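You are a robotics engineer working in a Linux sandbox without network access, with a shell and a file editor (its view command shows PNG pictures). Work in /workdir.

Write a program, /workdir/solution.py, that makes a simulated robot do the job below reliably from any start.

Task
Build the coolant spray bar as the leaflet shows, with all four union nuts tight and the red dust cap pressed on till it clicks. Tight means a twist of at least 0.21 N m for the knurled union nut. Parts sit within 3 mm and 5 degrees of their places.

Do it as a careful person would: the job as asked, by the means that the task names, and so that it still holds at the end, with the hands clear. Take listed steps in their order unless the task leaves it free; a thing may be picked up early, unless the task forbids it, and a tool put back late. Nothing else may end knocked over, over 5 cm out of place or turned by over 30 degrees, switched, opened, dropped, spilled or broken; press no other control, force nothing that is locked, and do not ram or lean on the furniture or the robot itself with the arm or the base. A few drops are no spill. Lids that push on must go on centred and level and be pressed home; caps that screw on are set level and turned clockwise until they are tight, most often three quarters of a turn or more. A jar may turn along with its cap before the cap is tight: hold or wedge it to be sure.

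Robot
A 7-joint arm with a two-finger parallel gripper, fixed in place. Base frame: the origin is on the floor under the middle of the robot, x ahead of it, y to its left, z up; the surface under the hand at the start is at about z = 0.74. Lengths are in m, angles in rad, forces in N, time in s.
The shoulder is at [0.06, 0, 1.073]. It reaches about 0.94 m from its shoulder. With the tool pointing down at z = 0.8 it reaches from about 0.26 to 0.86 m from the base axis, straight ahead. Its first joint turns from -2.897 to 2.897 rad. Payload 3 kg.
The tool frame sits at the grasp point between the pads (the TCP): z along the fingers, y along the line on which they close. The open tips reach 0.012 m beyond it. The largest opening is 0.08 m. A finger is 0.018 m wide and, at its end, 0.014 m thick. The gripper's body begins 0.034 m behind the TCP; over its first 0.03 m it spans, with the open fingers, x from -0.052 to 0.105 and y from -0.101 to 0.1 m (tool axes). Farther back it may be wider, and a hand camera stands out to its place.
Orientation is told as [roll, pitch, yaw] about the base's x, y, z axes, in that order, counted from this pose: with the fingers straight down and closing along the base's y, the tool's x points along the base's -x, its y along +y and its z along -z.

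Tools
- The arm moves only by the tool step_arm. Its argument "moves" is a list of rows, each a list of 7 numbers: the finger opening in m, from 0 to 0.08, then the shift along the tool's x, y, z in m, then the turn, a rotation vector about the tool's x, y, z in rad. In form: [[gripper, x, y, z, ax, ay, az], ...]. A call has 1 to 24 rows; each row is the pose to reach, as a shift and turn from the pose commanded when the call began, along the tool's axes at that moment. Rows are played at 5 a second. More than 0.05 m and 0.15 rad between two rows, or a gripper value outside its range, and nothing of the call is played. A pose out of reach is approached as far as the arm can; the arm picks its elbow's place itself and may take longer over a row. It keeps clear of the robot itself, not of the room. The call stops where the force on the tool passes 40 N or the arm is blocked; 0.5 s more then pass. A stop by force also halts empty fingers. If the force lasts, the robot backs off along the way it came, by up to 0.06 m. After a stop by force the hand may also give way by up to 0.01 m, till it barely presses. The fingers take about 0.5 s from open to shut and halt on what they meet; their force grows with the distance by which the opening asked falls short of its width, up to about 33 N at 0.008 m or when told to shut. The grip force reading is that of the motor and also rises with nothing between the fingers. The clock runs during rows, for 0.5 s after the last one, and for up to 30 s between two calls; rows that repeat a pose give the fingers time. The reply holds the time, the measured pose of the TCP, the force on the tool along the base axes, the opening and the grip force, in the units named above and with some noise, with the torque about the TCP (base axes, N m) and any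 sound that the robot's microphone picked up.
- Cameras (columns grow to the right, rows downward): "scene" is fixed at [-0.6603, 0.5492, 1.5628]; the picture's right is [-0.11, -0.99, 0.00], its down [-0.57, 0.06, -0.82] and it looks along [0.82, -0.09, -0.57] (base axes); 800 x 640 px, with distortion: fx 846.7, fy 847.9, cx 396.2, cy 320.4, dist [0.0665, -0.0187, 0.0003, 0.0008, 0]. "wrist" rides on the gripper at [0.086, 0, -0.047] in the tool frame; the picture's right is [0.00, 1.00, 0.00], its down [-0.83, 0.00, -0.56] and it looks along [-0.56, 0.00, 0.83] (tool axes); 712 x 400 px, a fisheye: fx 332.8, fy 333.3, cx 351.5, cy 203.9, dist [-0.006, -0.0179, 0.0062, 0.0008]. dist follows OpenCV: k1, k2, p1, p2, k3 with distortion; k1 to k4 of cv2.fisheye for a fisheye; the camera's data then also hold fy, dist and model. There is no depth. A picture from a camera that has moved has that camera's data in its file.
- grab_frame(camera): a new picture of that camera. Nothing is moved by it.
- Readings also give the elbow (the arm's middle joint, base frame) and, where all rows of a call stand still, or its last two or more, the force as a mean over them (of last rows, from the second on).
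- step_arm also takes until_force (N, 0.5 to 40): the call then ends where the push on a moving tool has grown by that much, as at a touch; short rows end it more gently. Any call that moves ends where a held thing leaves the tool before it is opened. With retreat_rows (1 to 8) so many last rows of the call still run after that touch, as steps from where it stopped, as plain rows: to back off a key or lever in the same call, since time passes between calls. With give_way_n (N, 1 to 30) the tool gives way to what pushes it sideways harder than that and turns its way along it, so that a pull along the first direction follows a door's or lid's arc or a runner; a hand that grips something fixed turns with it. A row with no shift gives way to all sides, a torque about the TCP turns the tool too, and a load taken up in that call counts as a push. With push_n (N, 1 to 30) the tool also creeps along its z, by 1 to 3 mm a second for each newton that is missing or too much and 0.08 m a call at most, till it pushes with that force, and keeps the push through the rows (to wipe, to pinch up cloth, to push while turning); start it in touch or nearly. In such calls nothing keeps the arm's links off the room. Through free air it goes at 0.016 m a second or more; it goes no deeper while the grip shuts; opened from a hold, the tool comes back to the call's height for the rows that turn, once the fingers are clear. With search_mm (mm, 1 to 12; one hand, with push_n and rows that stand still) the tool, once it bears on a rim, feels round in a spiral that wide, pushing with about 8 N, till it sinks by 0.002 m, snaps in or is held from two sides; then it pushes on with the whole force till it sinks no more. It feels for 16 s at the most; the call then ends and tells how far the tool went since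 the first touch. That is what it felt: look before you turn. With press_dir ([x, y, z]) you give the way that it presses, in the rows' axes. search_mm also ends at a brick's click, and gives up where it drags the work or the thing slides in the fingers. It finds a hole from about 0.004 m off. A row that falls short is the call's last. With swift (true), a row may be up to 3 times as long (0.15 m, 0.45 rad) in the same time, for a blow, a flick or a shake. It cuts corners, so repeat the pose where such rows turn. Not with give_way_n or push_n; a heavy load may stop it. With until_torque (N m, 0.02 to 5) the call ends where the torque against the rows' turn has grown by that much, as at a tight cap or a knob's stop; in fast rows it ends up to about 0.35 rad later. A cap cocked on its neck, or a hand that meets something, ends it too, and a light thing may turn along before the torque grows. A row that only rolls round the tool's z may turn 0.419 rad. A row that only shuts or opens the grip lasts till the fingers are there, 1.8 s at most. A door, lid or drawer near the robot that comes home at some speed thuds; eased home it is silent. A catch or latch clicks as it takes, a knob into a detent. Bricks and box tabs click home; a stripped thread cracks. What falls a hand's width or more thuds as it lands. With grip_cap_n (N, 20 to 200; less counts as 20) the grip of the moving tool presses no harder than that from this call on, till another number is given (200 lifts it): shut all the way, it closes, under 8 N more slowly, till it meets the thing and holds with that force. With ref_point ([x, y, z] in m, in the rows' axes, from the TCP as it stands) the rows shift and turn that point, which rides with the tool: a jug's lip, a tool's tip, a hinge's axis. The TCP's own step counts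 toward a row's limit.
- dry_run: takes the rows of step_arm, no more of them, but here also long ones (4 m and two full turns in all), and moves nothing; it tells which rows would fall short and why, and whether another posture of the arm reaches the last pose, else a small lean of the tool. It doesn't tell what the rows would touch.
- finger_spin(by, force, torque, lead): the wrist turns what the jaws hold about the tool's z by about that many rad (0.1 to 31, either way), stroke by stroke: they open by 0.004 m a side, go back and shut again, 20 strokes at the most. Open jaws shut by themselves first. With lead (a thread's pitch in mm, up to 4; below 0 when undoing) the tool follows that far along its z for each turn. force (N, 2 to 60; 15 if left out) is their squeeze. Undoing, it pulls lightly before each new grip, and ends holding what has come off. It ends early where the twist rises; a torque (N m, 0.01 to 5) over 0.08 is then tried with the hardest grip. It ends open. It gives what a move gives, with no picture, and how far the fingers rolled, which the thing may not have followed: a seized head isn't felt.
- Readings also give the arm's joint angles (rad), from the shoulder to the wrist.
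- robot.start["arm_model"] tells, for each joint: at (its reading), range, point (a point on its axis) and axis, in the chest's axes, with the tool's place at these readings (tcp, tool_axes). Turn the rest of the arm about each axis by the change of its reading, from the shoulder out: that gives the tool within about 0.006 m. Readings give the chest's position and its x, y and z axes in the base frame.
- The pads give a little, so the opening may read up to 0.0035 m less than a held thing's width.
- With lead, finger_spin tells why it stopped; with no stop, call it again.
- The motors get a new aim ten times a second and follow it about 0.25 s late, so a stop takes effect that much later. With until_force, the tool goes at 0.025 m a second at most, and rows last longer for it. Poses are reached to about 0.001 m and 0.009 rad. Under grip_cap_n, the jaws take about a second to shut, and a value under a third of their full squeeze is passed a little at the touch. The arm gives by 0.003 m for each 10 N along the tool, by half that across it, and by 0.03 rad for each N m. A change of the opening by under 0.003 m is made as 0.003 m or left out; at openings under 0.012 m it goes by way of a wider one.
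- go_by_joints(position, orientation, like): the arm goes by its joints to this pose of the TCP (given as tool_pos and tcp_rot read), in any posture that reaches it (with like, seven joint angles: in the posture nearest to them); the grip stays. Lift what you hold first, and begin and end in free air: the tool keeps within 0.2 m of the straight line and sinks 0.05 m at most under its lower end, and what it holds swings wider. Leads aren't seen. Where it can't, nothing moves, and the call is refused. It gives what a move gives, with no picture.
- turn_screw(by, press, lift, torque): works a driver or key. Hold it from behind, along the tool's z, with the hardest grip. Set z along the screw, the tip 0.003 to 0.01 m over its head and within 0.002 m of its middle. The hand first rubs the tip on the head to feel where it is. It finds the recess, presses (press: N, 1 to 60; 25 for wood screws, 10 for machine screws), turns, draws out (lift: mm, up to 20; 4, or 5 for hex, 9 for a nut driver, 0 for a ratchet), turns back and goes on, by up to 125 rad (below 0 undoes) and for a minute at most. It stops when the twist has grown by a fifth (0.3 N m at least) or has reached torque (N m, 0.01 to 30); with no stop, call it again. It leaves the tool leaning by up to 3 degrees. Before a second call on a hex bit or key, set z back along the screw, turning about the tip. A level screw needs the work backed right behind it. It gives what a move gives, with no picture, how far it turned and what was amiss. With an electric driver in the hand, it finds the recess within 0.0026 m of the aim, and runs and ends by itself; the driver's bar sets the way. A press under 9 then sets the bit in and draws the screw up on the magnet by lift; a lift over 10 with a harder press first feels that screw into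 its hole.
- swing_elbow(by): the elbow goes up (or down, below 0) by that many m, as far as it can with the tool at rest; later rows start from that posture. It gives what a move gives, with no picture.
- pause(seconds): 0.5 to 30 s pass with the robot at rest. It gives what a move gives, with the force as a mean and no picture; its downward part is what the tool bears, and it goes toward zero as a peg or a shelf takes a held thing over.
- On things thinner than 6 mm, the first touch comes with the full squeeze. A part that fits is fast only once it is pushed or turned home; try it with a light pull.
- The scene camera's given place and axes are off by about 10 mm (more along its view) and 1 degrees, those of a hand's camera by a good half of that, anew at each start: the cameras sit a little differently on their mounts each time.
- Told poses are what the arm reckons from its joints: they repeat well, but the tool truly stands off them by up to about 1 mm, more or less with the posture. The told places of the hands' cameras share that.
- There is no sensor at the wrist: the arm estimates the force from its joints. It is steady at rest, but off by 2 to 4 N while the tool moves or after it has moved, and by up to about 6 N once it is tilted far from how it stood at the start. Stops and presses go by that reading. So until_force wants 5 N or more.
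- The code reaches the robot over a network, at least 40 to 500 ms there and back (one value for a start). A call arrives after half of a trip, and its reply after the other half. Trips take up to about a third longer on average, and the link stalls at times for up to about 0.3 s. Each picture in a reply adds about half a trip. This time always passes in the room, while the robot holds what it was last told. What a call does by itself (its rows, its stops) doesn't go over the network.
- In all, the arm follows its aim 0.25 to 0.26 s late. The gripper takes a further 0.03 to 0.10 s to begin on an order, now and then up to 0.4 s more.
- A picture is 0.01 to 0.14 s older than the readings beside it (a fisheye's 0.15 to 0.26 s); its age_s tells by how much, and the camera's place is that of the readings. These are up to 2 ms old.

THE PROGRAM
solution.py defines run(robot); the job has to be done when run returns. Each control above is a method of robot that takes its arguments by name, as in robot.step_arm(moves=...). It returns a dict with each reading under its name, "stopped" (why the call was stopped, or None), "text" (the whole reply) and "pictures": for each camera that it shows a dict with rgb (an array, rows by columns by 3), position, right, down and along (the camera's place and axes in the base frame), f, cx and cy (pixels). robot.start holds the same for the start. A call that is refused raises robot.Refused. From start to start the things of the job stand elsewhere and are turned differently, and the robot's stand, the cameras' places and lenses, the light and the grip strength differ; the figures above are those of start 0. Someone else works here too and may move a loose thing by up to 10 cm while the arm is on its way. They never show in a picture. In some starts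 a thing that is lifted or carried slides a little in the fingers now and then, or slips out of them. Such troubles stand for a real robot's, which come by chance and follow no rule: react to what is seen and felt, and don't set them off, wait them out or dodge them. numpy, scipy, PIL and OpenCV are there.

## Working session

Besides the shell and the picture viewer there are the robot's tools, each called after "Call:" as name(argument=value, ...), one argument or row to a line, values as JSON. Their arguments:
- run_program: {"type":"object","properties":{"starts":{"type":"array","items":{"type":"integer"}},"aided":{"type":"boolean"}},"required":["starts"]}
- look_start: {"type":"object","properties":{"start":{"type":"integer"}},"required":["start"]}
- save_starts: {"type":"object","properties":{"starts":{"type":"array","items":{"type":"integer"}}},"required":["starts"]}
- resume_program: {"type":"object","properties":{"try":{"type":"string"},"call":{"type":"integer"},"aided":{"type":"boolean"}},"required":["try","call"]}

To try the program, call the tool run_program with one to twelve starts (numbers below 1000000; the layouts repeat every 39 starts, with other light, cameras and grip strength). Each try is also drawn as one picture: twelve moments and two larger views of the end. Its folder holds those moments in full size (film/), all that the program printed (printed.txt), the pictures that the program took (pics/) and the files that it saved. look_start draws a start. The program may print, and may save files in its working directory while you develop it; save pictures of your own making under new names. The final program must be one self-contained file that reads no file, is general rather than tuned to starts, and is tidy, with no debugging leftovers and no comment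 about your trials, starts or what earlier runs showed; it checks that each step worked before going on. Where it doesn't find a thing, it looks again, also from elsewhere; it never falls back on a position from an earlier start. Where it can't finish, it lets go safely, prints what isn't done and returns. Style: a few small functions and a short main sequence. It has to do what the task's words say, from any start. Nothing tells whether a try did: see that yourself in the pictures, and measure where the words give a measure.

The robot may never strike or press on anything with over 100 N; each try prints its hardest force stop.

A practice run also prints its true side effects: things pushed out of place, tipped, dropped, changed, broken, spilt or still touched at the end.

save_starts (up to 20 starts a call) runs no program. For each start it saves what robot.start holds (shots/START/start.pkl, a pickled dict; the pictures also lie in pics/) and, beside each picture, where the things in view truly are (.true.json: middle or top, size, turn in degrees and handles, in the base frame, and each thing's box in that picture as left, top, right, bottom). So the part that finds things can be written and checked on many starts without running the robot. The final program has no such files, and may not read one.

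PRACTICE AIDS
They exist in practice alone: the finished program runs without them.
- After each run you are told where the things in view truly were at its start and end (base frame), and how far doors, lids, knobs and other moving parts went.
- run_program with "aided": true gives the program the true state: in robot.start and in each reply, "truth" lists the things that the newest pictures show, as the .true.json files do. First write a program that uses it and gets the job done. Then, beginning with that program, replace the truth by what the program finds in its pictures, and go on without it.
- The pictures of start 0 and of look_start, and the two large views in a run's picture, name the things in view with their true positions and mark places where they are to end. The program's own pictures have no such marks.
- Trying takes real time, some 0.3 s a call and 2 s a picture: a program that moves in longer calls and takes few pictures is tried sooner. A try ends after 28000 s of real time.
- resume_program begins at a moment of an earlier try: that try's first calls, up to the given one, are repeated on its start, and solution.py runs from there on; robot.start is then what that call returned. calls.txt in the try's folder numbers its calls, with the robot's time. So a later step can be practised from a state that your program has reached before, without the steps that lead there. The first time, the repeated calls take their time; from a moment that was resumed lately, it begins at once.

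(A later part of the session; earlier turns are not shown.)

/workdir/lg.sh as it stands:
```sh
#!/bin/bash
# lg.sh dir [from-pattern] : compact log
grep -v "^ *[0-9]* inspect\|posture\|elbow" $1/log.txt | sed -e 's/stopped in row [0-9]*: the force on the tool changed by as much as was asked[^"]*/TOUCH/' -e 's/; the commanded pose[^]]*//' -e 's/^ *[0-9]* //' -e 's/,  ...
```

```bash
cd /workdir; sed -i 's/| grep -v "^ \*done/| sed -e "s\/stopped in row [0-9]*: \/\/" | grep -v "^ *done/' lg.sh; F='lower 0.7.*\[\]$\|  port\|INSERT\|IS_SEATED\|^search'; ./lg.sh runs/023_start15 "PICK jet" | grep -v "$F" | head -50;  echo; ./lg.sh runs/023_start13 "PICK jet" | grep -v "$F" | head -60
```

```text
PICK jet [378.4,534.1,766.0] t0 f0.69 -> jet [465.4,401.2,808.8] t0 f0.00 hold [-2.4,0.0,19.9] 4 pitch [4. 4.] t 422.8
  refit jet [378.4,534.1,766.0] t0 f0.71  TRUE [378.0,534.0,767.0] t0
  picked [-2.2,-0.0,20.2] t435.8 [0.3782,0.5325,0.7941] F[-1.0,1.2,-1.3] w0.0108 []
  inhand [-0.6,0.0,19.7] -1.0 f0.31 [465.0,400.7,826.4]  TRUE [465.0,401.0,827.0] t0
  aim [465.0,400.6,816.5] [ 0.  -1.  59.9]
  inhand [-2.3,0.0,19.9] 3.9 f0.20 [465.5,402.0,820.5]  TRUE [465.0,401.0,821.0] t5
  aim [465.0,400.6,816.9] [ 0.   3.9 59.9]
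  inhand [-0.5,0.0,19.9] -1.6 f0.31 [464.9,401.0,819.8]  TRUE [465.0,401.0,820.0] t0
  aim [464.8,400.5,816.6] [ 0.  -1.6 59.9]
  > t452.0 [0.4649,0.4002,0.8187] F[-0.8,-1.5,1.7] w0.0108 ["TOUCH"]
  lower 0.8171 left 1.6 t452.0 [0.4649,0.4002,0.8187] F[-0.8,-1.5,1.7] w0.0108 ["TOUCH"]
  seated jet NO [-0.1,-0.2,-1.3] f0.29  TRUE [471.0,409.0,807.0] t99
  seated jet NO [-0.1,-0.1,0.8] f0.10  TRUE [471.0,409.0,807.0] t99
  seated jet NO [0.3,-0.1,-0.5] f0.17  TRUE [471.0,409.0,807.0] t99
  done is_seated False
  ! place Trouble('the jet is not seated')
BACK_OFF 468.8
  done back_off None
REVIEW 469.9
  seated jet NO [0.1,-0.1,-0.1] f0.18  TRUE [471.0,409.0,807.0] t99
  seated jet NO [0.2,-0.1,-1.8] f0.29  TRUE [471.0,409.0,807.0] t99
  seated jet NO [0.1,0.0,-0.1] f0.15  TRUE [471.0,409.0,807.0] t99
  done is_seated False
  seated strainer  [0.3,-0.1,-0.1] f0.50  TRUE [466.0,401.0,790.0] t0
  done review None
CK 314 ('place','jet',1)
PICK jet [246.0,448.2,752.0] t0 f0.67 -> jet [465.4,401.2,808.8] t0 f0.00 hold [-2.4,0.0,19.9] 4 pitch [4. 4.] t 624.9
  refit jet [245.9,448.2,752.0] t0 f0.59  TRUE [246.0,448.0,752.0] t0
  picked [-2.2,-0.0,19.7] t644.6 [0.2451,0.448,0.7796] F[-1.2,1.0,-1.4] w0.0108 []
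  inhand [-2.4,0.0,19.4] 4.3 f0.24 [465.5,402.1,827.9]  TRUE [466.0,402.0,828.0] t0
  aim [464.4,401.5,816.4] [0.  4.3 0.2]
  > t657.0 [0.4647,0.4018,0.8189] F[-0.3,2.8,0.6] w0.0108 ["TOUCH"]
  lower 0.8169 left 2.0 t657.0 [0.4647,0.4018,0.8189] F[-0.3,2.8,0.6] w0.0108 ["TOUCH"]
  > t662.8 [0.4646,0.4001,0.8169] F[-1.8,1.7,-0.5] w0.0108 ['the tool went since the first touch: [0.0,-0.0018,-0.0001]','it sank and bears again,or is held from two sides]
  lower 0.8169 left 0.0 t662.8 [0.4646,0.4001,0.8169] F[-1.8,1.7,-0.5] w0.0108 ['the tool went since the first touch: [0.0,-0.0018,-0.0001]','it sank and bears again,or is held from two sides]
  seated jet  [0.1,-0.4,0.6] f0.53  TRUE [466.0,400.0,810.0] t0
CK 442 ('place','jet',2)
PICK jet [251.0,661.3,766.0] t0 f0.68 -> jet [474.7,346.0,808.8] t0 f0.00 hold [0.0,0.0,19.5] 0 pitch [ 0. -0.] t 722.7
  refit jet [250.7,660.6,766.0] t0 f0.62  TRUE [251.0,661.0,767.0] t0
  picked [-0.3,-0.0,20.0] t737.9 [0.2506,0.6602,0.7934] F[-0.5,-0.3,-1.6] w0.0108 []
  inhand [-0.2,0.1,20.0] -0.1 f0.24 [473.6,345.6,825.8]  TRUE [474.0,346.0,826.0] t0
  aim [474.8,345.6,816.8] [  0.   -0.1 225. ]
  lower 0.8173 left 0.0 t747.5 [0.4751,0.3458,0.8173] F[-0.3,-1.2,0.1] w0.0108 []
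  seated jet  [-0.2,-0.2,0.5] f0.63  TRUE [475.0,345.0,810.0] t0
CK 499 ('place','jet',3)
  ! place Trouble('there is no jet that can be taken')
BACK_OFF 751.3
  done back_off None
REVIEW 753.2
  seated strainer  [0.1,-0.1,-0.2] f0.64  TRUE [484.0,290.0,790.0] t0

PICK jet [450.8,674.9,766.0] t0 f0.70 -> jet [524.3,532.1,809.1] t0 f0.00 hold [0.0,0.0,19.5] 0 pitch [0. 0.] t 827.3
  refit jet [450.6,675.6,766.0] t0 f0.66  TRUE [449.0,675.0,767.0] t0
  ! pick Trouble('the fingers missed the jet')
BACK_OFF 851.6
  done back_off None
REVIEW 853.9
  seated strainer  [0.1,-0.0,0.1] f0.44  TRUE [523.0,533.0,790.0] t0
  done review None
CK 514 ('place','jet',1)
PICK jet [450.8,675.4,766.0] t0 f0.69 -> jet [524.3,532.1,809.1] t0 f0.00 hold [0.0,0.0,19.5] 0 pitch [0. 0.] t 857.9
  refit jet [451.2,675.3,766.0] t0 f0.73  TRUE [449.0,676.0,767.0] t0
  picked [0.0,-0.0,20.2] t870.0 [0.4514,0.6754,0.7932] F[0.5,-0.4,-0.8] w0.0111 []
  inhand [-0.0,-0.1,19.9] 0.3 f0.26 [524.7,532.2,827.2]  TRUE [522.0,533.0,828.0] t1
  aim [524.2,532.4,817.3] [ 0.   0.3 -0.2]
  lower 0.8178 left 0.0 t877.2 [0.5242,0.532,0.8178] F[1.2,0.3,-1.1] w0.0111 []
  seated jet  [-0.0,0.2,0.6] f0.54  TRUE [522.0,533.0,810.0] t0
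CK 531 ('place','jet',2)
PICK jet [276.6,621.9,747.6] t102 f0.48 -> jet [579.9,538.9,809.1] t0 f0.00 hold [-16.3,0.0,15.6] 74 pitch [-28.  74.] t 881.6
  refit jet [276.6,622.1,747.6] t102 f0.67  TRUE [275.0,622.0,747.0] t102
  picked [-16.0,-0.0,16.1] t898.0 [0.2692,0.6145,0.7766] F[0.6,0.9,-2.7] w0.0106 []
  inhand [-17.0,-0.0,16.2] 74.1 f0.37 [579.5,538.8,826.5]  TRUE [579.0,539.0,828.0] t0
  aim [581.7,528.4,817.6] [ -0.   74.1 -74.3]
  lower 0.8181 left 0.4 t911.9 [0.5819,0.5287,0.8185] F[-1.2,1.0,-2.5] w0.0106 []
  seated jet  [-0.2,0.3,-0.4] f0.76  TRUE [578.0,540.0,810.0] t0
CK 552 ('place','jet',3)
PICK jet [459.4,586.9,747.6] t102 f0.55 -> jet [276.0,568.0,747.6] t102 f0.00 hold [-14.8,0.0,-4.3] 142 pitch [40. 40.] t 915.6
  refit jet [459.5,587.0,747.6] t102 f0.46  TRUE [458.0,587.0,747.0] t102
  picked [-15.7,0.0,-3.7] t969.4 [0.4614,0.5855,0.7756] F[0.1,0.1,-1.6] w0.0108 []
PUT_DOWN 969.4
  ! find_in_hand Trouble('the jet is not in the fingers as it should be')
  done put_down None
PICK jet [282.1,567.5,747.6] t102 f0.62 -> jet [635.5,545.6,809.1] t0 f0.00 hold [10.1,0.0,22.2] -50 pitch [ 52. -50.] t 1000.7
  refit jet [282.1,567.8,747.6] t102 f0.60  TRUE [280.0,568.0,747.0] t102
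  picked [9.8,-0.0,22.6] t1018.2 [0.2702,0.5699,0.7763] F[-0.5,1.2,-2.2] w0.0106 []
  inhand [9.9,0.2,22.6] -49.9 f0.47 [634.8,545.8,827.0]  TRUE [634.0,546.0,828.0] t1
  aim [640.3,536.5,818.6] [  0.  -49.9 120. ]
  lower 0.8191 left 0.6 t1030.2 [0.6406,0.5368,0.8197] F[0.6,0.0,-0.4] w0.0106 []
  seated jet NO [-0.0,-0.0,-0.3] f0.00  TRUE [578.0,540.0,810.0] t0
  seated jet NO [-0.1,-0.2,-1.5] f0.00  TRUE [578.0,540.0,810.0] t0
  seated jet NO [-0.1,0.0,-1.9] f0.00  TRUE [578.0,540.0,810.0] t0
  done is_seated False
  ! place Trouble('the jet is not seated')
BACK_OFF 1046.0
  done back_off None
REVIEW 1047.2
  seated jet NO [-0.3,0.0,-2.1] f0.00  TRUE [578.0,540.0,810.0] t0
  seated jet NO [0.0,-0.2,-2.0] f0.00  TRUE [578.0,540.0,810.0] t0
  seated jet NO [0.3,0.0,-1.8] f0.00  TRUE [578.0,540.0,810.0] t0
  done is_seated False
  seated strainer  [-0.0,0.1,-0.2] f0.75  TRUE [633.0,547.0,790.0] t0
  done review None
CK 621 ('place','jet',3)
  ! place Trouble('there is no jet that can be taken')
BACK_OFF 1153.6
  done back_off None
REVIEW 1162.6
  seated strainer  [-0.2,-0.2,-1.0] f0.75  TRUE [633.0,547.0,790.0] t0
  done review None
CK 677 ('place','jet',3)
  ! place Trouble('there is no jet that can be taken')
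```

```bash
cd /workdir && F='lower 0.7.*\[\]$\|  port\|INSERT\|IS_SEATED\|^search\|BACK_OFF\|REVIEW\|done '; ./lg.sh runs/023_start5 "PICK" | grep -v "$F" | head -90 | cut -c1-200; cat > pics.py <<'EOF'
import json,glob,os,sys
def pics(d):
    L=[json.loads(l) for l in open(d+'/views.jsonl')]; F=sorted(glob.glob(d+'/pics/*_wrist.png'),key=lambda f:int(os.path.basename(f).split('_')[0]))[-len(L):]
    return list(zip(L,F))
if __name__=='__main__':
    print(' '.join('%s:%s'%(os.path.basename(f).split('_')[0],l['tag'][:5]) for l,f in pics(sys.argv[1]) if l['tag'] in sys.argv[2:]))
EOF
python3 pics.py runs/023_start13 aim is_seated; python3 pics.py runs/023_start15 aim is_seated;  python3 pics.py runs/023_start5 aim is_seated
```

```text
PICK valve [422.4,487.3,748.2] t76 f0.45 -> valve [388.0,536.0,766.2] t76 f0.00 hold [16.4,0.0,9.5] -72 pitch [4. 4.] t 309.7
  refit valve [421.6,488.1,748.2] t76 f0.59  TRUE [422.0,488.0,748.0] t76
  picked [16.3,0.0,9.3] t329.0 [0.4258,0.4836,0.7744] F[-1.6,-1.8,-1.2] w0.0172 []
PUT_DOWN 329.0
  inhand [15.0,-0.1,9.7] -77.0 f0.50 [386.9,537.3,814.5]  TRUE [388.0,537.0,817.0] t77
PICK valve [388.0,536.2,766.2] t76 f0.57 -> valve [669.6,459.7,788.8] t0 f0.00 hold [19.2,0.0,22.0] -48 pitch [ 28. -48.] t 359.3
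  refit valve [388.1,536.3,766.2] t76 f0.66  TRUE [388.0,537.0,766.0] t76
  picked [19.0,0.0,21.8] t377.0 [0.3765,0.5484,0.7936] F[0.2,-0.7,0.5] w0.0168 []
  inhand [18.2,-0.1,21.9] -35.3 f0.65 [669.3,458.3,815.9]  TRUE [670.0,461.0,816.0] t0
  aim [669.8,462.2,806.5] [  0.  -35.3  75.3]
  inhand [19.2,-0.1,22.1] -48.1 f0.44 [669.1,461.9,807.8]  TRUE [669.0,463.0,809.0] t13
  aim [668.2,456.4,807.2] [ -0.  -48.1  75.1]
  inhand [16.1,-0.1,23.2] -35.7 f0.64 [669.4,460.3,810.4]  TRUE [670.0,460.0,810.0] t0
  aim [669.3,459.4,806.2] [  0.  -35.7  75.1]
  > t406.6 [0.6693,0.4598,0.8193] F[-1.5,-1.6,1.6] w0.0168 ["TOUCH"]
  lower 0.8067 left 12.6 t406.6 [0.6693,0.4598,0.8193] F[-1.5,-1.6,1.6] w0.0168 ["TOUCH"]
  > t412.0 [0.6694,0.4614,0.8143] F[-1.3,-1.4,1.3] w0.0168 ['the tool went since the first touch: [0.0001,0.0017,-0.0049]','it sank and bears again,or is held from two sides]
  > t413.4 [0.6694,0.4614,0.8142] F[-1.7,-1.6,1.5] w0.0168 ["TOUCH"]
  lower 0.8067 left 7.5 t413.4 [0.6694,0.4614,0.8142] F[-1.7,-1.6,1.5] w0.0168 ["TOUCH"]
  ! insert Trouble('the valve does not go in')
PUT_DOWN 415.8
  inhand [17.1,-0.0,24.9] -50.0 f0.42 [593.9,351.8,816.0]  TRUE [593.0,350.0,819.0] t49
CK 243 ('place','valve',0)
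PICK valve [596.4,351.9,748.2] t76 f0.52 -> valve [548.0,296.0,748.2] t76 f0.00 hold [16.6,0.0,7.8] -76 pitch [0. 0.] t 441.2
  refit valve [596.4,351.0,748.2] t76 f0.56  TRUE [597.0,353.0,748.0] t76
  picked [16.8,0.0,7.6] t462.4 [0.5986,0.3569,0.7728] F[-0.7,-0.5,-0.3] w0.0168 []
PUT_DOWN 462.4
  inhand [16.3,0.0,7.0] -80.5 f0.58 [548.1,296.4,815.6]  TRUE [548.0,297.0,817.0] t76
PICK valve [549.7,296.0,748.2] t76 f0.55 -> valve [669.6,459.7,788.8] t0 f0.00 hold [19.2,0.0,22.0] -48 pitch [ 28. -48.] t 489.2
  refit valve [550.0,296.0,748.2] t76 f0.62  TRUE [550.0,297.0,748.0] t76
  picked [19.1,-0.0,22.5] t508.6 [0.5463,0.3123,0.7757] F[0.3,0.4,0.2] w0.0168 []
  inhand [17.4,-0.2,24.3] -45.2 f0.49 [670.2,462.2,816.5]  TRUE [670.0,462.0,817.0] t0
  aim [668.0,455.1,807.6] [ -0.  -45.2  75.5]
  inhand [19.0,-0.3,21.9] -36.2 f0.55 [668.6,455.6,809.4]  TRUE [669.0,459.0,810.0] t3
  aim [669.8,462.3,807.1] [  0.  -36.2  75.3]
  inhand [18.2,-0.2,23.7] -44.9 f0.51 [670.4,463.0,808.0]  TRUE [670.0,464.0,809.0] t12
  aim [668.4,456.2,807.9] [  0.  -44.9  75.5]
  > t533.8 [0.6684,0.4569,0.8179] F[-1.0,-2.5,-0.1] w0.0168 ["TOUCH"]
  lower 0.8084 left 9.5 t533.8 [0.6684,0.4569,0.8179] F[-1.0,-2.5,-0.1] w0.0168 ["TOUCH"]
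  lower 0.8084 left -0.8 t552.3 [0.6674,0.4535,0.8076] F[5.1,3.3,3.7] w0.0168 ['the tool went since the first touch: [-0.0009,-0.0034,-0.0004]']
  seated valve  [0.2,-0.2,-0.5] f0.48  TRUE [669.0,458.0,790.0] t0
CK 302 ('place','strainer',1)
PICK strainer [216.8,625.6,751.0] t0 f0.55 -> strainer [605.7,456.3,788.8] t0 f0.00 hold [-8.8,0.0,26.5] 8 pitch [8. 8.] t 556.8
  refit strainer [216.7,625.3,751.0] t0 f0.69  TRUE [216.0,626.0,751.0] t0
  picked [-9.2,-0.0,26.9] t574.2 [0.2129,0.622,0.7874] F[-0.1,-2.6,0.1] w0.0168 []
  inhand [-14.7,0.1,31.2] 7.3 f0.55 [606.8,460.6,811.4]  TRUE [606.0,457.0,816.0] t2
  aim [602.5,444.5,810.9] [-0.   7.3 75.1]
  inhand [-14.3,0.0,31.0] 7.1 f0.56 [605.0,454.9,808.9]  TRUE [604.0,451.0,814.0] t1
  aim [602.7,444.9,810.4] [ 0.   7.1 75.2]
  > t590.7 [0.6024,0.4447,0.8196] F[-1.2,0.0,1.8] w0.0168 ["TOUCH"]
  lower 0.8109 left 8.7 t590.7 [0.6024,0.4447,0.8196] F[-1.2,0.0,1.8] w0.0168 ["TOUCH"]
  > t596.5 [0.6036,0.4487,0.8068] F[-1.3,-0.9,-0.3] w0.0168 ['the tool went since the first touch: [0.0008,0.0038,-0.0129]','it sank and bears again,or is held from two sides]
  lower 0.8109 left -4.1 t596.5 [0.6036,0.4487,0.8068] F[-1.3,-0.9,-0.3] w0.0168 ['the tool went since the first touch: [0.0008,0.0038,-0.0129]','it sank and bears again,or is held from two sides]
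  seated strainer  [-0.2,0.2,-0.5] f0.54  TRUE [605.0,456.0,790.0] t0
CK 328 ('place','strainer',2)
PICK strainer [265.6,674.3,756.0] t0 f0.47 -> strainer [549.8,453.3,788.8] t0 f0.00 hold [0.0,0.0,26.0] 0 pitch [0. 0.] t 600.6
  refit strainer [265.4,673.6,756.0] t0 f0.64  TRUE [265.0,675.0,756.0] t0
  picked [-0.3,0.0,26.2] t616.6 [0.2654,0.6734,0.7913] F[0.3,-0.6,-1.1] w0.0172 []
  inhand [-3.7,0.0,29.4] -1.2 f0.62 [551.3,457.8,811.4]  TRUE [551.0,456.0,815.0] t0
  aim [548.1,448.1,807.0] [ 0.  -1.2 75.1]
  inhand [-5.2,0.1,30.2] 0.0 f0.56 [549.2,453.7,808.0]  TRUE [548.0,450.0,812.0] t1
  aim [548.2,447.6,808.1] [ 0.   0.  75.1]
  > t628.3 [0.5488,0.4474,0.8182] F[-1.1,-0.3,2.7] w0.0172 ["TOUCH"]
  lower 0.8086 left 9.6 t628.3 [0.5488,0.4474,0.8182] F[-1.1,-0.3,2.7] w0.0172 ["TOUCH"]
  > t633.3 [0.5487,0.4514,0.8052] F[-1.7,-1.2,2.4] w0.0172 ['the tool went since the first touch: [-0.0002,0.0038,-0.013]','it sank and bears again,or is held from two sides]
  lower 0.8086 left -3.4 t633.3 [0.5487,0.4514,0.8052] F[-1.7,-1.2,2.4] w0.0172 ['the tool went since the first touch: [-0.0002,0.0038,-0.013]','it sank and bears again,or is held from two sides]
  seated strainer  [0.0,-0.1,-0.6] f0.56  TRUE [549.0,453.0,790.0] t0
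CK 350 ('place','strainer',3)
PICK strainer [340.0,469.2,751.0] t0 f0.47 -> strainer [493.9,450.3,788.8] t0 f0.00 hold [0.0,0.0,26.0] 0 pitch [0. 0.] t 637.2
  refit strainer [340.3,468.4,751.0] t0 f0.50  TRUE [340.0,470.0,751.0] t0
  picked [-0.8,-0.0,26.6] t653.8 [0.3405,0.4681,0.7866] F[-0.8,-1.9,0.5] w0.0168 []
  inhand [-4.8,0.0,31.0] -0.8 f0.57 [495.4,455.1,810.9]  TRUE [495.0,452.0,814.0] t0
  aim [492.3,445.3,808.5] [-0.  -0.8 75.1]
  inhand [-6.7,0.2,32.0] 0.6 f0.53 [493.9,451.8,807.6]  TRUE [493.0,447.0,812.0] t1
  aim [492.2,444.0,809.4] [-0.   0.6 75.1]
  > t669.8 [0.4926,0.4439,0.8194] F[-1.6,-0.4,0.7] w0.0168 ["TOUCH"]
  lower 0.8099 left 9.5 t669.8 [0.4926,0.4439,0.8194] F[-1.6,-0.4,0.7] w0.0168 ["TOUCH"]
  > t676.1 [0.4928,0.4485,0.8064] F[0.3,-0.8,2.2] w0.0168 ['the tool went since the first touch: [0.0002,0.0046,-0.013]','it sank and bears again,or is held from two sides]
  lower 0.8099 left -3.5 t676.1 [0.4928,0.4485,0.8064] F[0.3,-0.8,2.2] w0.0168 ['the tool went since the first touch: [0.0002,0.0046,-0.013]','it sank and bears again,or is held from two sides]
  seated strainer  [-0.3,0.0,0.2] f0.54  TRUE [493.0,451.0,790.0] t0
CK 378 ('place','tail',0)
PICK tail [493.9,546.0,747.7] t96 f0.36 -> tail [404.0,552.0,765.7] t96 f0.00 hold [24.7,0.0,5.6] -92 pitch [4. 4.] t 680.2
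  refit tail [493.4,546.4,747.7] t96 f0.43  TRUE [494.0,547.0,747.0] t96
  picked [24.7,-0.0,5.6] t700.2 [0.4953,0.5435,0.7739] F[-0.9,-1.0,-1.3] w0.0106 []
PUT_DOWN 700.2
  inhand [24.8,-0.2,5.9] -91.7 f0.38 [404.2,551.3,814.4]  TRUE [403.0,553.0,815.0] t95
PICK tail [404.0,551.5,765.7] t96 f0.41 -> tail [669.6,459.7,817.3] t0 f0.00 hold [13.0,0.0,25.7] -44 pitch [ 52. -44.] t 729.0
  refit tail [404.2,552.0,765.7] t96 f0.27  TRUE [404.0,553.0,766.0] t96
  ! pick Trouble('the tail is not where it was')
  seated valve  [0.1,-0.4,-0.2] f0.61  TRUE [669.0,458.0,790.0] t0
431:aim 438:is_se 450:aim 458:aim 466:aim 473:is_se 486:aim 498:is_se 510:aim 521:is_se 533:aim 545:is_se 565:is_se 577:aim 583:is_se 596:aim 605:is_se 650:aim 655:is_se 658:is_se 662:is_se 665:is_se 669:is_se 673:is_se 676:is_se 734:is_se
212:aim 218:is_se 231:aim 243:is_se 255:aim 258:aim 265:is_se 277:aim 288:is_se 301:aim 307:is_se 319:aim 322:aim 328:aim 335:is_se 339:is_se 342:is_se 345:is_se 349:is_se 352:is_se 355:is_se 476:aim 489:is_se 541:aim 548:is_se 552:is_se 598:is_se
246:aim 254:aim 262:aim 325:aim 330:aim 333:aim 347:is_se 359:aim 368:aim 374:is_se 387:aim 390:aim 397:is_se 411:aim 414:aim 426:is_se 468:is_se 483:aim 491:aim 494:aim 505:is_se 517:aim 528:is_se 532:is_se 537:is_se 540:is_se 543:is_se 547:is_se 550:is_se 604:aim 610:is_se 625:aim 633:aim 639:is_se
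```

```bash
cd /workdir; ls; wc -l src/*; ls runs | tail -10
```

```text
build.sh
ck.sh
dev.py
devhook.py
devhook2.py
devhook3.py
kin0.py
lg.sh
lib0.py
mk.sh
mont.py
pics
pics.py
runs
shots
solution.py
src
start0
sub.py
tmp
vis0.py
   84 src/a_head.py
   93 src/b_shape.py
  153 src/c_view.py
  102 src/d_big.py
  119 src/e_part.py
  126 src/f_arm.py
  155 src/g_plan.py
  157 src/h_survey.py
  148 src/i_grasp.py
  272 src/j_steps.py
  100 src/k_main.py
 1509 total
019_start6
020_start6
021_start6
022_start6
023_start13
023_start15
023_start2
023_start27
023_start5
023_start9
```

```bash
cd /workdir; cat src/a_head.py src/b_shape.py src/c_view.py
```

```text
"""Builds the coolant spray bar with a 7-joint arm and its wrist camera.

Lengths are in metres, except in the part drawings, which are in millimetres.
A pose is a pair (position, rotation matrix) in the robot's base frame.
"""
from collections import Counter
from contextlib import suppress
from copy import copy
from dataclasses import dataclass

import cv2
import numpy as np
from scipy.spatial.transform import Rotation

MM = 1e-3
UP = np.array([0.0, 0.0, 1.0])
BENCH = 0.74
BOARD_SIZE = np.array([0.26, 0.2, 0.018])
BLOCK_SIZE = np.array([0.216, 0.04, 0.038])
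PLATE_SIZE = np.array([0.244, 0.072, 0.008])
LEAFLET_SIZE = np.array([0.42, 0.134, 0.265])
PORTS = np.array([[x, 0, 0.052] for x in (-0.088, -0.024, 0.032, 0.088)])
SHOULDER = np.array([0.06, 0.0, 1.073])
CAMERA = (np.array([0.086, 0.0, -0.047]), np.array([[0, -0.8268, -0.5625], [1, 0, 0], [0, -0.5625, 0.8268]]))
FINGERS_DOWN = np.diag([-1.0, 1.0, -1.0])
FINGERTIP = 0.012
WIDE_OPEN = 0.08
NUT_TORQUE = 0.21
# Boxes (lowest and highest corner, mm) in the tool frame; a finger's y counts from its pad.
FINGER = [((-9, 0, -6), (9, 14, 12)), ((-10, 8, -34), (10, 28, -8))]
HAND = [((-33, -101, -74), (33, 101, -36)), ((33, -40, -95), (103, 40, -45)), ((-92, -45, -150), (45, 45, -106))]


class Trouble(Exception):
    """A step did not work out."""


class BarMoved(Trouble):
    """The bar has to be found anew."""


def turn(vector):
    return Rotation.from_rotvec(vector).as_matrix()


def about(axis, angle):
    return turn(np.multiply.outer(angle, np.eye(3)[axis]))


def angle_between(a, b):
    return Rotation.from_matrix(a @ np.swapaxes(b, -1, -2)).magnitude()


def unit(v):
    return v / (np.linalg.norm(v, axis=-1, keepdims=True) + 1e-12)


def grid(*axes):
    return np.stack(np.meshgrid(*axes, indexing="ij"), -1).reshape(-1, len(axes))


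def flat_pose(x, y, yaw):
    return np.array([x, y, BENCH]), about(2, yaw)


def place_of(pose):
    return np.r_[pose[0][:2], np.arctan2(pose[1][1, 0], pose[1][0, 0])]


def to_world(pose, points):
    return pose[0] + points @ pose[1].T


def to_local(pose, points):
    return (points - pose[0]) @ pose[1]



def compose(outer, inner):
    return to_world(outer, inner[0]), outer[1] @ inner[1]


def relative(outer, pose):
    return to_local(outer, pose[0]), outer[1].T @ pose[1]

# ---------------------------------------------------------------- shapes

# Half sections (radius, height in mm) of the turned parts: round the outside from foot to top, then back inside.
INSERT = [(0, 0), (5.8, 0.4), (5.9, 13), (9, 13), (9, 22), (6, 22), (5.6, 17.6), (0, 17.6)]
FLANGE = [(0, 0), (4.5, 0), (4.5, 3.8), (9, 3.8), (9, 6.3), (6, 6.3)]
SECTIONS = {
    "port": [(10.9, -14), (10.9, -1), (9.9, 0), (6.7, 0), (6.2, -14)],
    "valve": INSERT,
    "strainer": INSERT,
    "tail": FLANGE + [(6, 38), (5.1, 43), (3.8, 43), (3.8, 10), (0, 10)],
    "jet": FLANGE + [(6, 20.5), (3.4, 24), (0, 24)],
    "nut": [(12, 0), (14, 0), (14, 4), (15, 4), (15, 18.2), (11.1, 23), (6.5, 23), (6.5, 20.2), (12, 20.2)],
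    "cap": [(6.3, 0), (8.7, 0), (8.7, 1.5), (8.1, 1.5), (7.7, 18), (0, 18), (0, 16), (6.3, 16)],
}


def polygon_edges(corners, spacing=0.006):
    points, tangents = [], []
    for a, b in zip(corners, np.roll(corners, -1, 0)):
        count = int(np.linalg.norm(b - a) / spacing)
        points.append(np.linspace(a, b, count + 2)[1:-1])
        tangents.append(np.tile(unit(b - a), (count, 1)))
    return np.vstack(points), np.vstack(tangents)


def top_edges(size):
    return polygon_edges(np.array([[-1, -1, 2], [1, -1, 2], [1, 1, 2], [-1, 1, 2]]) * size / 2)


def board_outline(eye):
    return top_edges(BOARD_SIZE)


def leaflet_outline(eye):
    return polygon_edges(np.array([[-0.5, 0, 0], [0.5, 0, 0], [0.5, 1, 1], [-0.5, 1, 1]]) * LEAFLET_SIZE, 0.012)


def sight_lines(points, eye):
    return points[:, None] + unit(eye - points)[:, None] * np.geomspace(0.7, 60, 36)[:, None] * MM


def revolve(profile, angles):
    return np.stack([profile[:, 0] * np.cos(angles), profile[:, 0] * np.sin(angles), profile[:, 1]], 1)


class Turned:
    """A solid of revolution about its z axis, with the edges that it shows to an eye."""

    def __init__(self, section):
        self.section = np.array(section) * MM
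        self.radius, self.height = self.section.max(0)
        sides = unit(np.roll(self.section, -1, 0) - self.section)
        sharp = ((sides * np.roll(sides, 1, 0)).sum(1) < 0.9) & (self.section[:, 0] > 0)
        counts = (self.section[sharp, 0] * 2 * np.pi / (1.5 * MM)).astype(int)
        angles = np.concatenate([np.linspace(0, 2 * np.pi, count, endpoint=False) for count in counts])
        self.rims = (revolve(np.repeat(self.section[sharp], counts, 0), angles),
                     np.c_[-np.sin(angles), np.cos(angles), 0 * angles])
        profile, slopes = polygon_edges(self.section, 1.2 * MM)
        self.flanks = profile[slopes[:, 1] > 0.1], slopes[slopes[:, 1] > 0.1]
        self.solid = np.zeros((1000, 200), np.uint8)
        cv2.fillPoly(self.solid, [np.int32(self.section * 1e4 + [0, 200.5])], 1)
        self.solid = cv2.erode(self.solid, np.ones((3, 3)))

    def lowest(self, tilt):
        return (self.section @ [-abs(np.sin(tilt)), np.cos(tilt)]).min()

    def contains(self, points):
        radius = np.clip(np.hypot(points[..., 0], points[..., 1]) * 1e4 + 0.5, 0, 199)
        return self.solid[np.clip(points[..., 2] * 1e4 + 200.5, 0, 999).astype(int), radius.astype(int)] > 0

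    def __call__(self, eye):
        profile, slopes = self.flanks
        graze = (profile[:, 0] + slopes[:, 0] / slopes[:, 1] * (eye[2] - profile[:, 1])) / np.hypot(*eye[:2])
        profile, slopes, graze = (a[abs(graze) < 1] for a in (profile, slopes, graze))
        sides = [np.arctan2(eye[1], eye[0]) + sign * np.arccos(graze) for sign in (-1, 1)]
        points, tangents = map(np.vstack, zip(self.rims, *[(revolve(profile, a), revolve(slopes, a)) for a in sides]))
        shown = ~self.contains(sight_lines(points, eye)).any(1)
        return points[shown], tangents[shown]


SHAPES = {kind: Turned(section) for kind, section in SECTIONS.items()}


def bar_outline(eye):
    pieces = [top_edges(BLOCK_SIZE), top_edges(PLATE_SIZE)]
    for port in PORTS:
        points, tangents = SHAPES["port"](eye - port)
        pieces.append((points + port, tangents))
    points, tangents = map(np.vstack, zip(*pieces))
    lines = sight_lines(points, eye)
    hidden = (abs(lines) < BLOCK_SIZE * [0.5, 0.5, 1]).all(2).any(1)
    return points[~hidden], tangents[~hidden]

# ---------------------------------------------------------------- pictures

class View:
    """A wrist picture, balanced on the green bench, with its camera."""

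    def __init__(self, picture, tool, opening, mount):
        self.focal = np.array([picture["f"], picture["fy"]])
        self.centre = np.array([picture["cx"], picture["cy"]])
        self.lens = np.r_[picture["dist"][::-1], 1.0]
        self.tool = tool
        self.set_mount(mount)
        self.read_colours(picture["rgb"].astype(np.float32))
        self.mask_fingers(opening)

    def set_mount(self, mount):
        self.pose = compose(compose(self.tool, CAMERA), (mount[:3], turn(mount[3:])))

    def read_colours(self, rgb):
        green = rgb[..., 1] > 1.1 * np.maximum(rgb[..., 0], rgb[..., 2]) + 3
        bench = np.median(rgb[green], 0) if green.sum() > 2000 else np.array([125, 150, 125])
        self.image = (rgb * np.array([123, 150, 128]) / bench).astype(np.float32)
        red, self.light, blue = np.moveaxis(cv2.GaussianBlur(self.image, (0, 0), 0.9) + 6, 2, 0)
        red, blue = np.log(red / self.light), np.log(blue / self.light)
        grey = (abs(red) < 0.16) & (abs(blue) < 0.2)
        self.colour = {"green": (red < -0.09) & (blue < -0.06),
                       "blue": (blue > 0.2) & (red < -0.1),
                       "brass": (red > 0.02) & (red < 0.45) & (blue < -0.25),
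                       "red": (red > 0.45) & (blue > -0.4)}
        self.colour["plain"] = grey & ~self.colour["green"]
        self.colour["dark"] = self.colour["plain"] & (self.light < 135)
        self.colour["pale"] = self.colour["plain"] & (self.light > 135)
        smooth = np.sqrt(cv2.GaussianBlur(self.image, (0, 0), 0.8) + 6)
        gx, gy = (cv2.Sobel(smooth, -1, *d, scale=1 / 8) for d in ((1, 0), (0, 1)))
        xx, yy, xy = (gx * gx).sum(2), (gy * gy).sum(2), (gx * gy).sum(2)
        self.grain = np.dstack([xx - yy, 2 * xy]) / (xx + yy + 0.04)[..., None]
        self.soft_grain = cv2.GaussianBlur(self.grain, (0, 0), 1.2)

    def mask_fingers(self, opening):
        rows, columns = np.indices(self.light.shape)
        self.clear = np.hypot(columns - self.centre[0], rows - self.centre[1]) < 340
        self.clear[:3], self.clear[-3:] = False, False
        boxes = [(grid(*zip(low, high)) * MM + [0, opening / 2, 0]) * [1, side, 1]
                 for low, high in FINGER for side in (-1, 1)]
        self.clear &= ~self.covered([to_world(self.tool, box) for box in boxes])

    def covered(self, clouds):
        """The pixels that these clouds of points cover."""
        mask = np.zeros(self.light.shape, np.uint8)
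        for points in clouds:
            ahead = points[unit(to_local(self.pose, points))[:, 2] > 0.1]
            if len(ahead):
                cv2.fillConvexPoly(mask, cv2.convexHull(np.int32(self.project(ahead).round())), 1)
        return cv2.dilate(mask, np.ones((5, 5))) > 0

    def without(self, clouds):
        view = copy(self)
        view.clear = self.clear & ~self.covered(clouds)
        return view

    def project(self, points):
        p = to_local(self.pose, points)
        radius = np.hypot(p[..., 0], p[..., 1]) + 1e-12
        angle = np.minimum(np.arctan2(radius, p[..., 2]), 1.5)
        scale = angle * np.polyval(self.lens, angle ** 2) / radius
        return p[..., :2] * scale[..., None] * self.focal + self.centre

    def on_plane(self, pixels, height):
        p = (pixels - self.centre) / self.focal
        angle = radius = np.linalg.norm(p, axis=-1, keepdims=True) + 1e-12
        for _ in range(6):
            angle = radius / np.polyval(self.lens, angle ** 2)
        ray = np.concatenate([p * np.sin(angle) / radius, np.cos(angle)], -1) @ self.pose[1].T
        return self.pose[0] + ray * (height - self.pose[0][2]) / np.minimum(ray[..., 2:], -1e-3)

    def normals(self, points, tangents):
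        pixels = self.project(points)
        along = unit(self.project(points + 1e-4 * tangents) - pixels)
        return pixels, along[..., ::-1] * [-1, 1]


def sample(image, pixels, how=cv2.INTER_LINEAR):
    """The image's values at the pixels, zero outside."""
    table = np.float32(pixels).reshape(len(pixels), -1, 2)
    values = cv2.remap(np.asarray(image, np.float32), table, None, how)
    return values.reshape(pixels.shape[:-1] + image.shape[2:])


def agreement(grain, pixels, normals):
    """1 where the picture has an edge across the normal, 0 where it is plain."""
    x, y = normals[..., 0], normals[..., 1]
    grain = sample(grain, pixels)
    return grain[..., 0] * (x * x - y * y) + grain[..., 1] * 2 * x * y


def nearest_edges(view, pixels, normals, reach):
    """Offsets along the normals to the nearest clear edges, and their weights."""
    steps = np.arange(-reach - 1, reach + 1.1, 0.5)
    lines = pixels[:, None] + normals[:, None] * steps[:, None]
    aside = normals[:, None, ::-1] * [1, -1]
    profile = sum(sample(view.image, lines + k * aside, cv2.INTER_CUBIC) for k in (-1, 0, 1)) / 3
    slope = np.linalg.norm(profile[:, 2:] - profile[:, :-2], axis=2)
    before, here, after, steps = slope[:, :-2], slope[:, 1:-1], slope[:, 2:], steps[2:-2]
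    strength = np.maximum(agreement(view.grain, lines[:, 2:-2], normals[:, None]), 0)
    merit = ((here > before) & (here >= after)) * strength * here ** 0.3
    merit = merit * np.exp(-(steps / reach) ** 2 * 1.5)
    best = np.arange(len(pixels)), merit.argmax(1)
    bend = np.minimum(before[best] - 2 * here[best] + after[best], -1e-6)
    offsets = steps[best[1]] + np.clip(0.25 * (before[best] - after[best]) / bend, -0.5, 0.5)
    return offsets, strength[best] * (merit[best] > 0)


def find_outline(view, outline, pose, reach):
    """The outline's points in sight, with the pixel, normal and weight of each one's edge."""
    points, tangents = outline(to_local(pose, view.pose[0]))
    pixels, normals = view.normals(to_world(pose, points), tangents @ pose[1].T)
    seen = sample(view.clear, pixels) > 0.9 if len(points) else np.zeros(0, bool)
    if not seen.any():
        return points[seen], pixels[seen], normals[seen], np.zeros(0), np.zeros(0)
    points, pixels, normals = points[seen], pixels[seen], normals[seen]
    offsets, weights = nearest_edges(view, pixels, normals, reach)
    return points, pixels + normals * offsets[:, None], normals, weights, offsets


def edge_hits(views, outline, pose):
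    """For each outline point in sight, how well an edge in the picture lies on it (0 to 1)."""
    found = [find_outline(view, outline, pose, 2) for view in views]
    return np.concatenate([weights * np.exp(-(offsets / 1.2) ** 2) for *_, weights, offsets in found])


def align(views, outline, pose_of, start, spread, reaches=(5, 3, 2, 2)):
    """The parameters for pose_of, near start, that lay the outline on the pictures' edges."""
    x, nudges = np.array(start, float), 1e-5 * np.eye(len(start))
    for reach in reaches:
        pose = pose_of(x)
        found = [find_outline(view, outline, pose, reach) for view in views]
        weights = np.concatenate([f[3] for f in found])

        def misses(y):
            pose = pose_of(y)
            return np.concatenate([((view.project(to_world(pose, points)) - edges) * normals).sum(1)
                                   for view, (points, edges, normals, *_) in zip(views, found)])

        miss = misses(x)
        slopes = np.stack([(misses(x + nudge) - miss) / 1e-5 for nudge in nudges], 1)
        prior, step = np.diag(1 / np.square(spread)), np.zeros(len(x))
        for _ in range(6):
            trust = slopes.T * weights / (1 + ((miss + slopes @ step) / (0.3 * reach)) ** 2)
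            step = -np.linalg.solve(trust @ slopes + prior, trust @ miss + prior @ (x - start))
        x = x + step
    pose_of(x)
    return x
```

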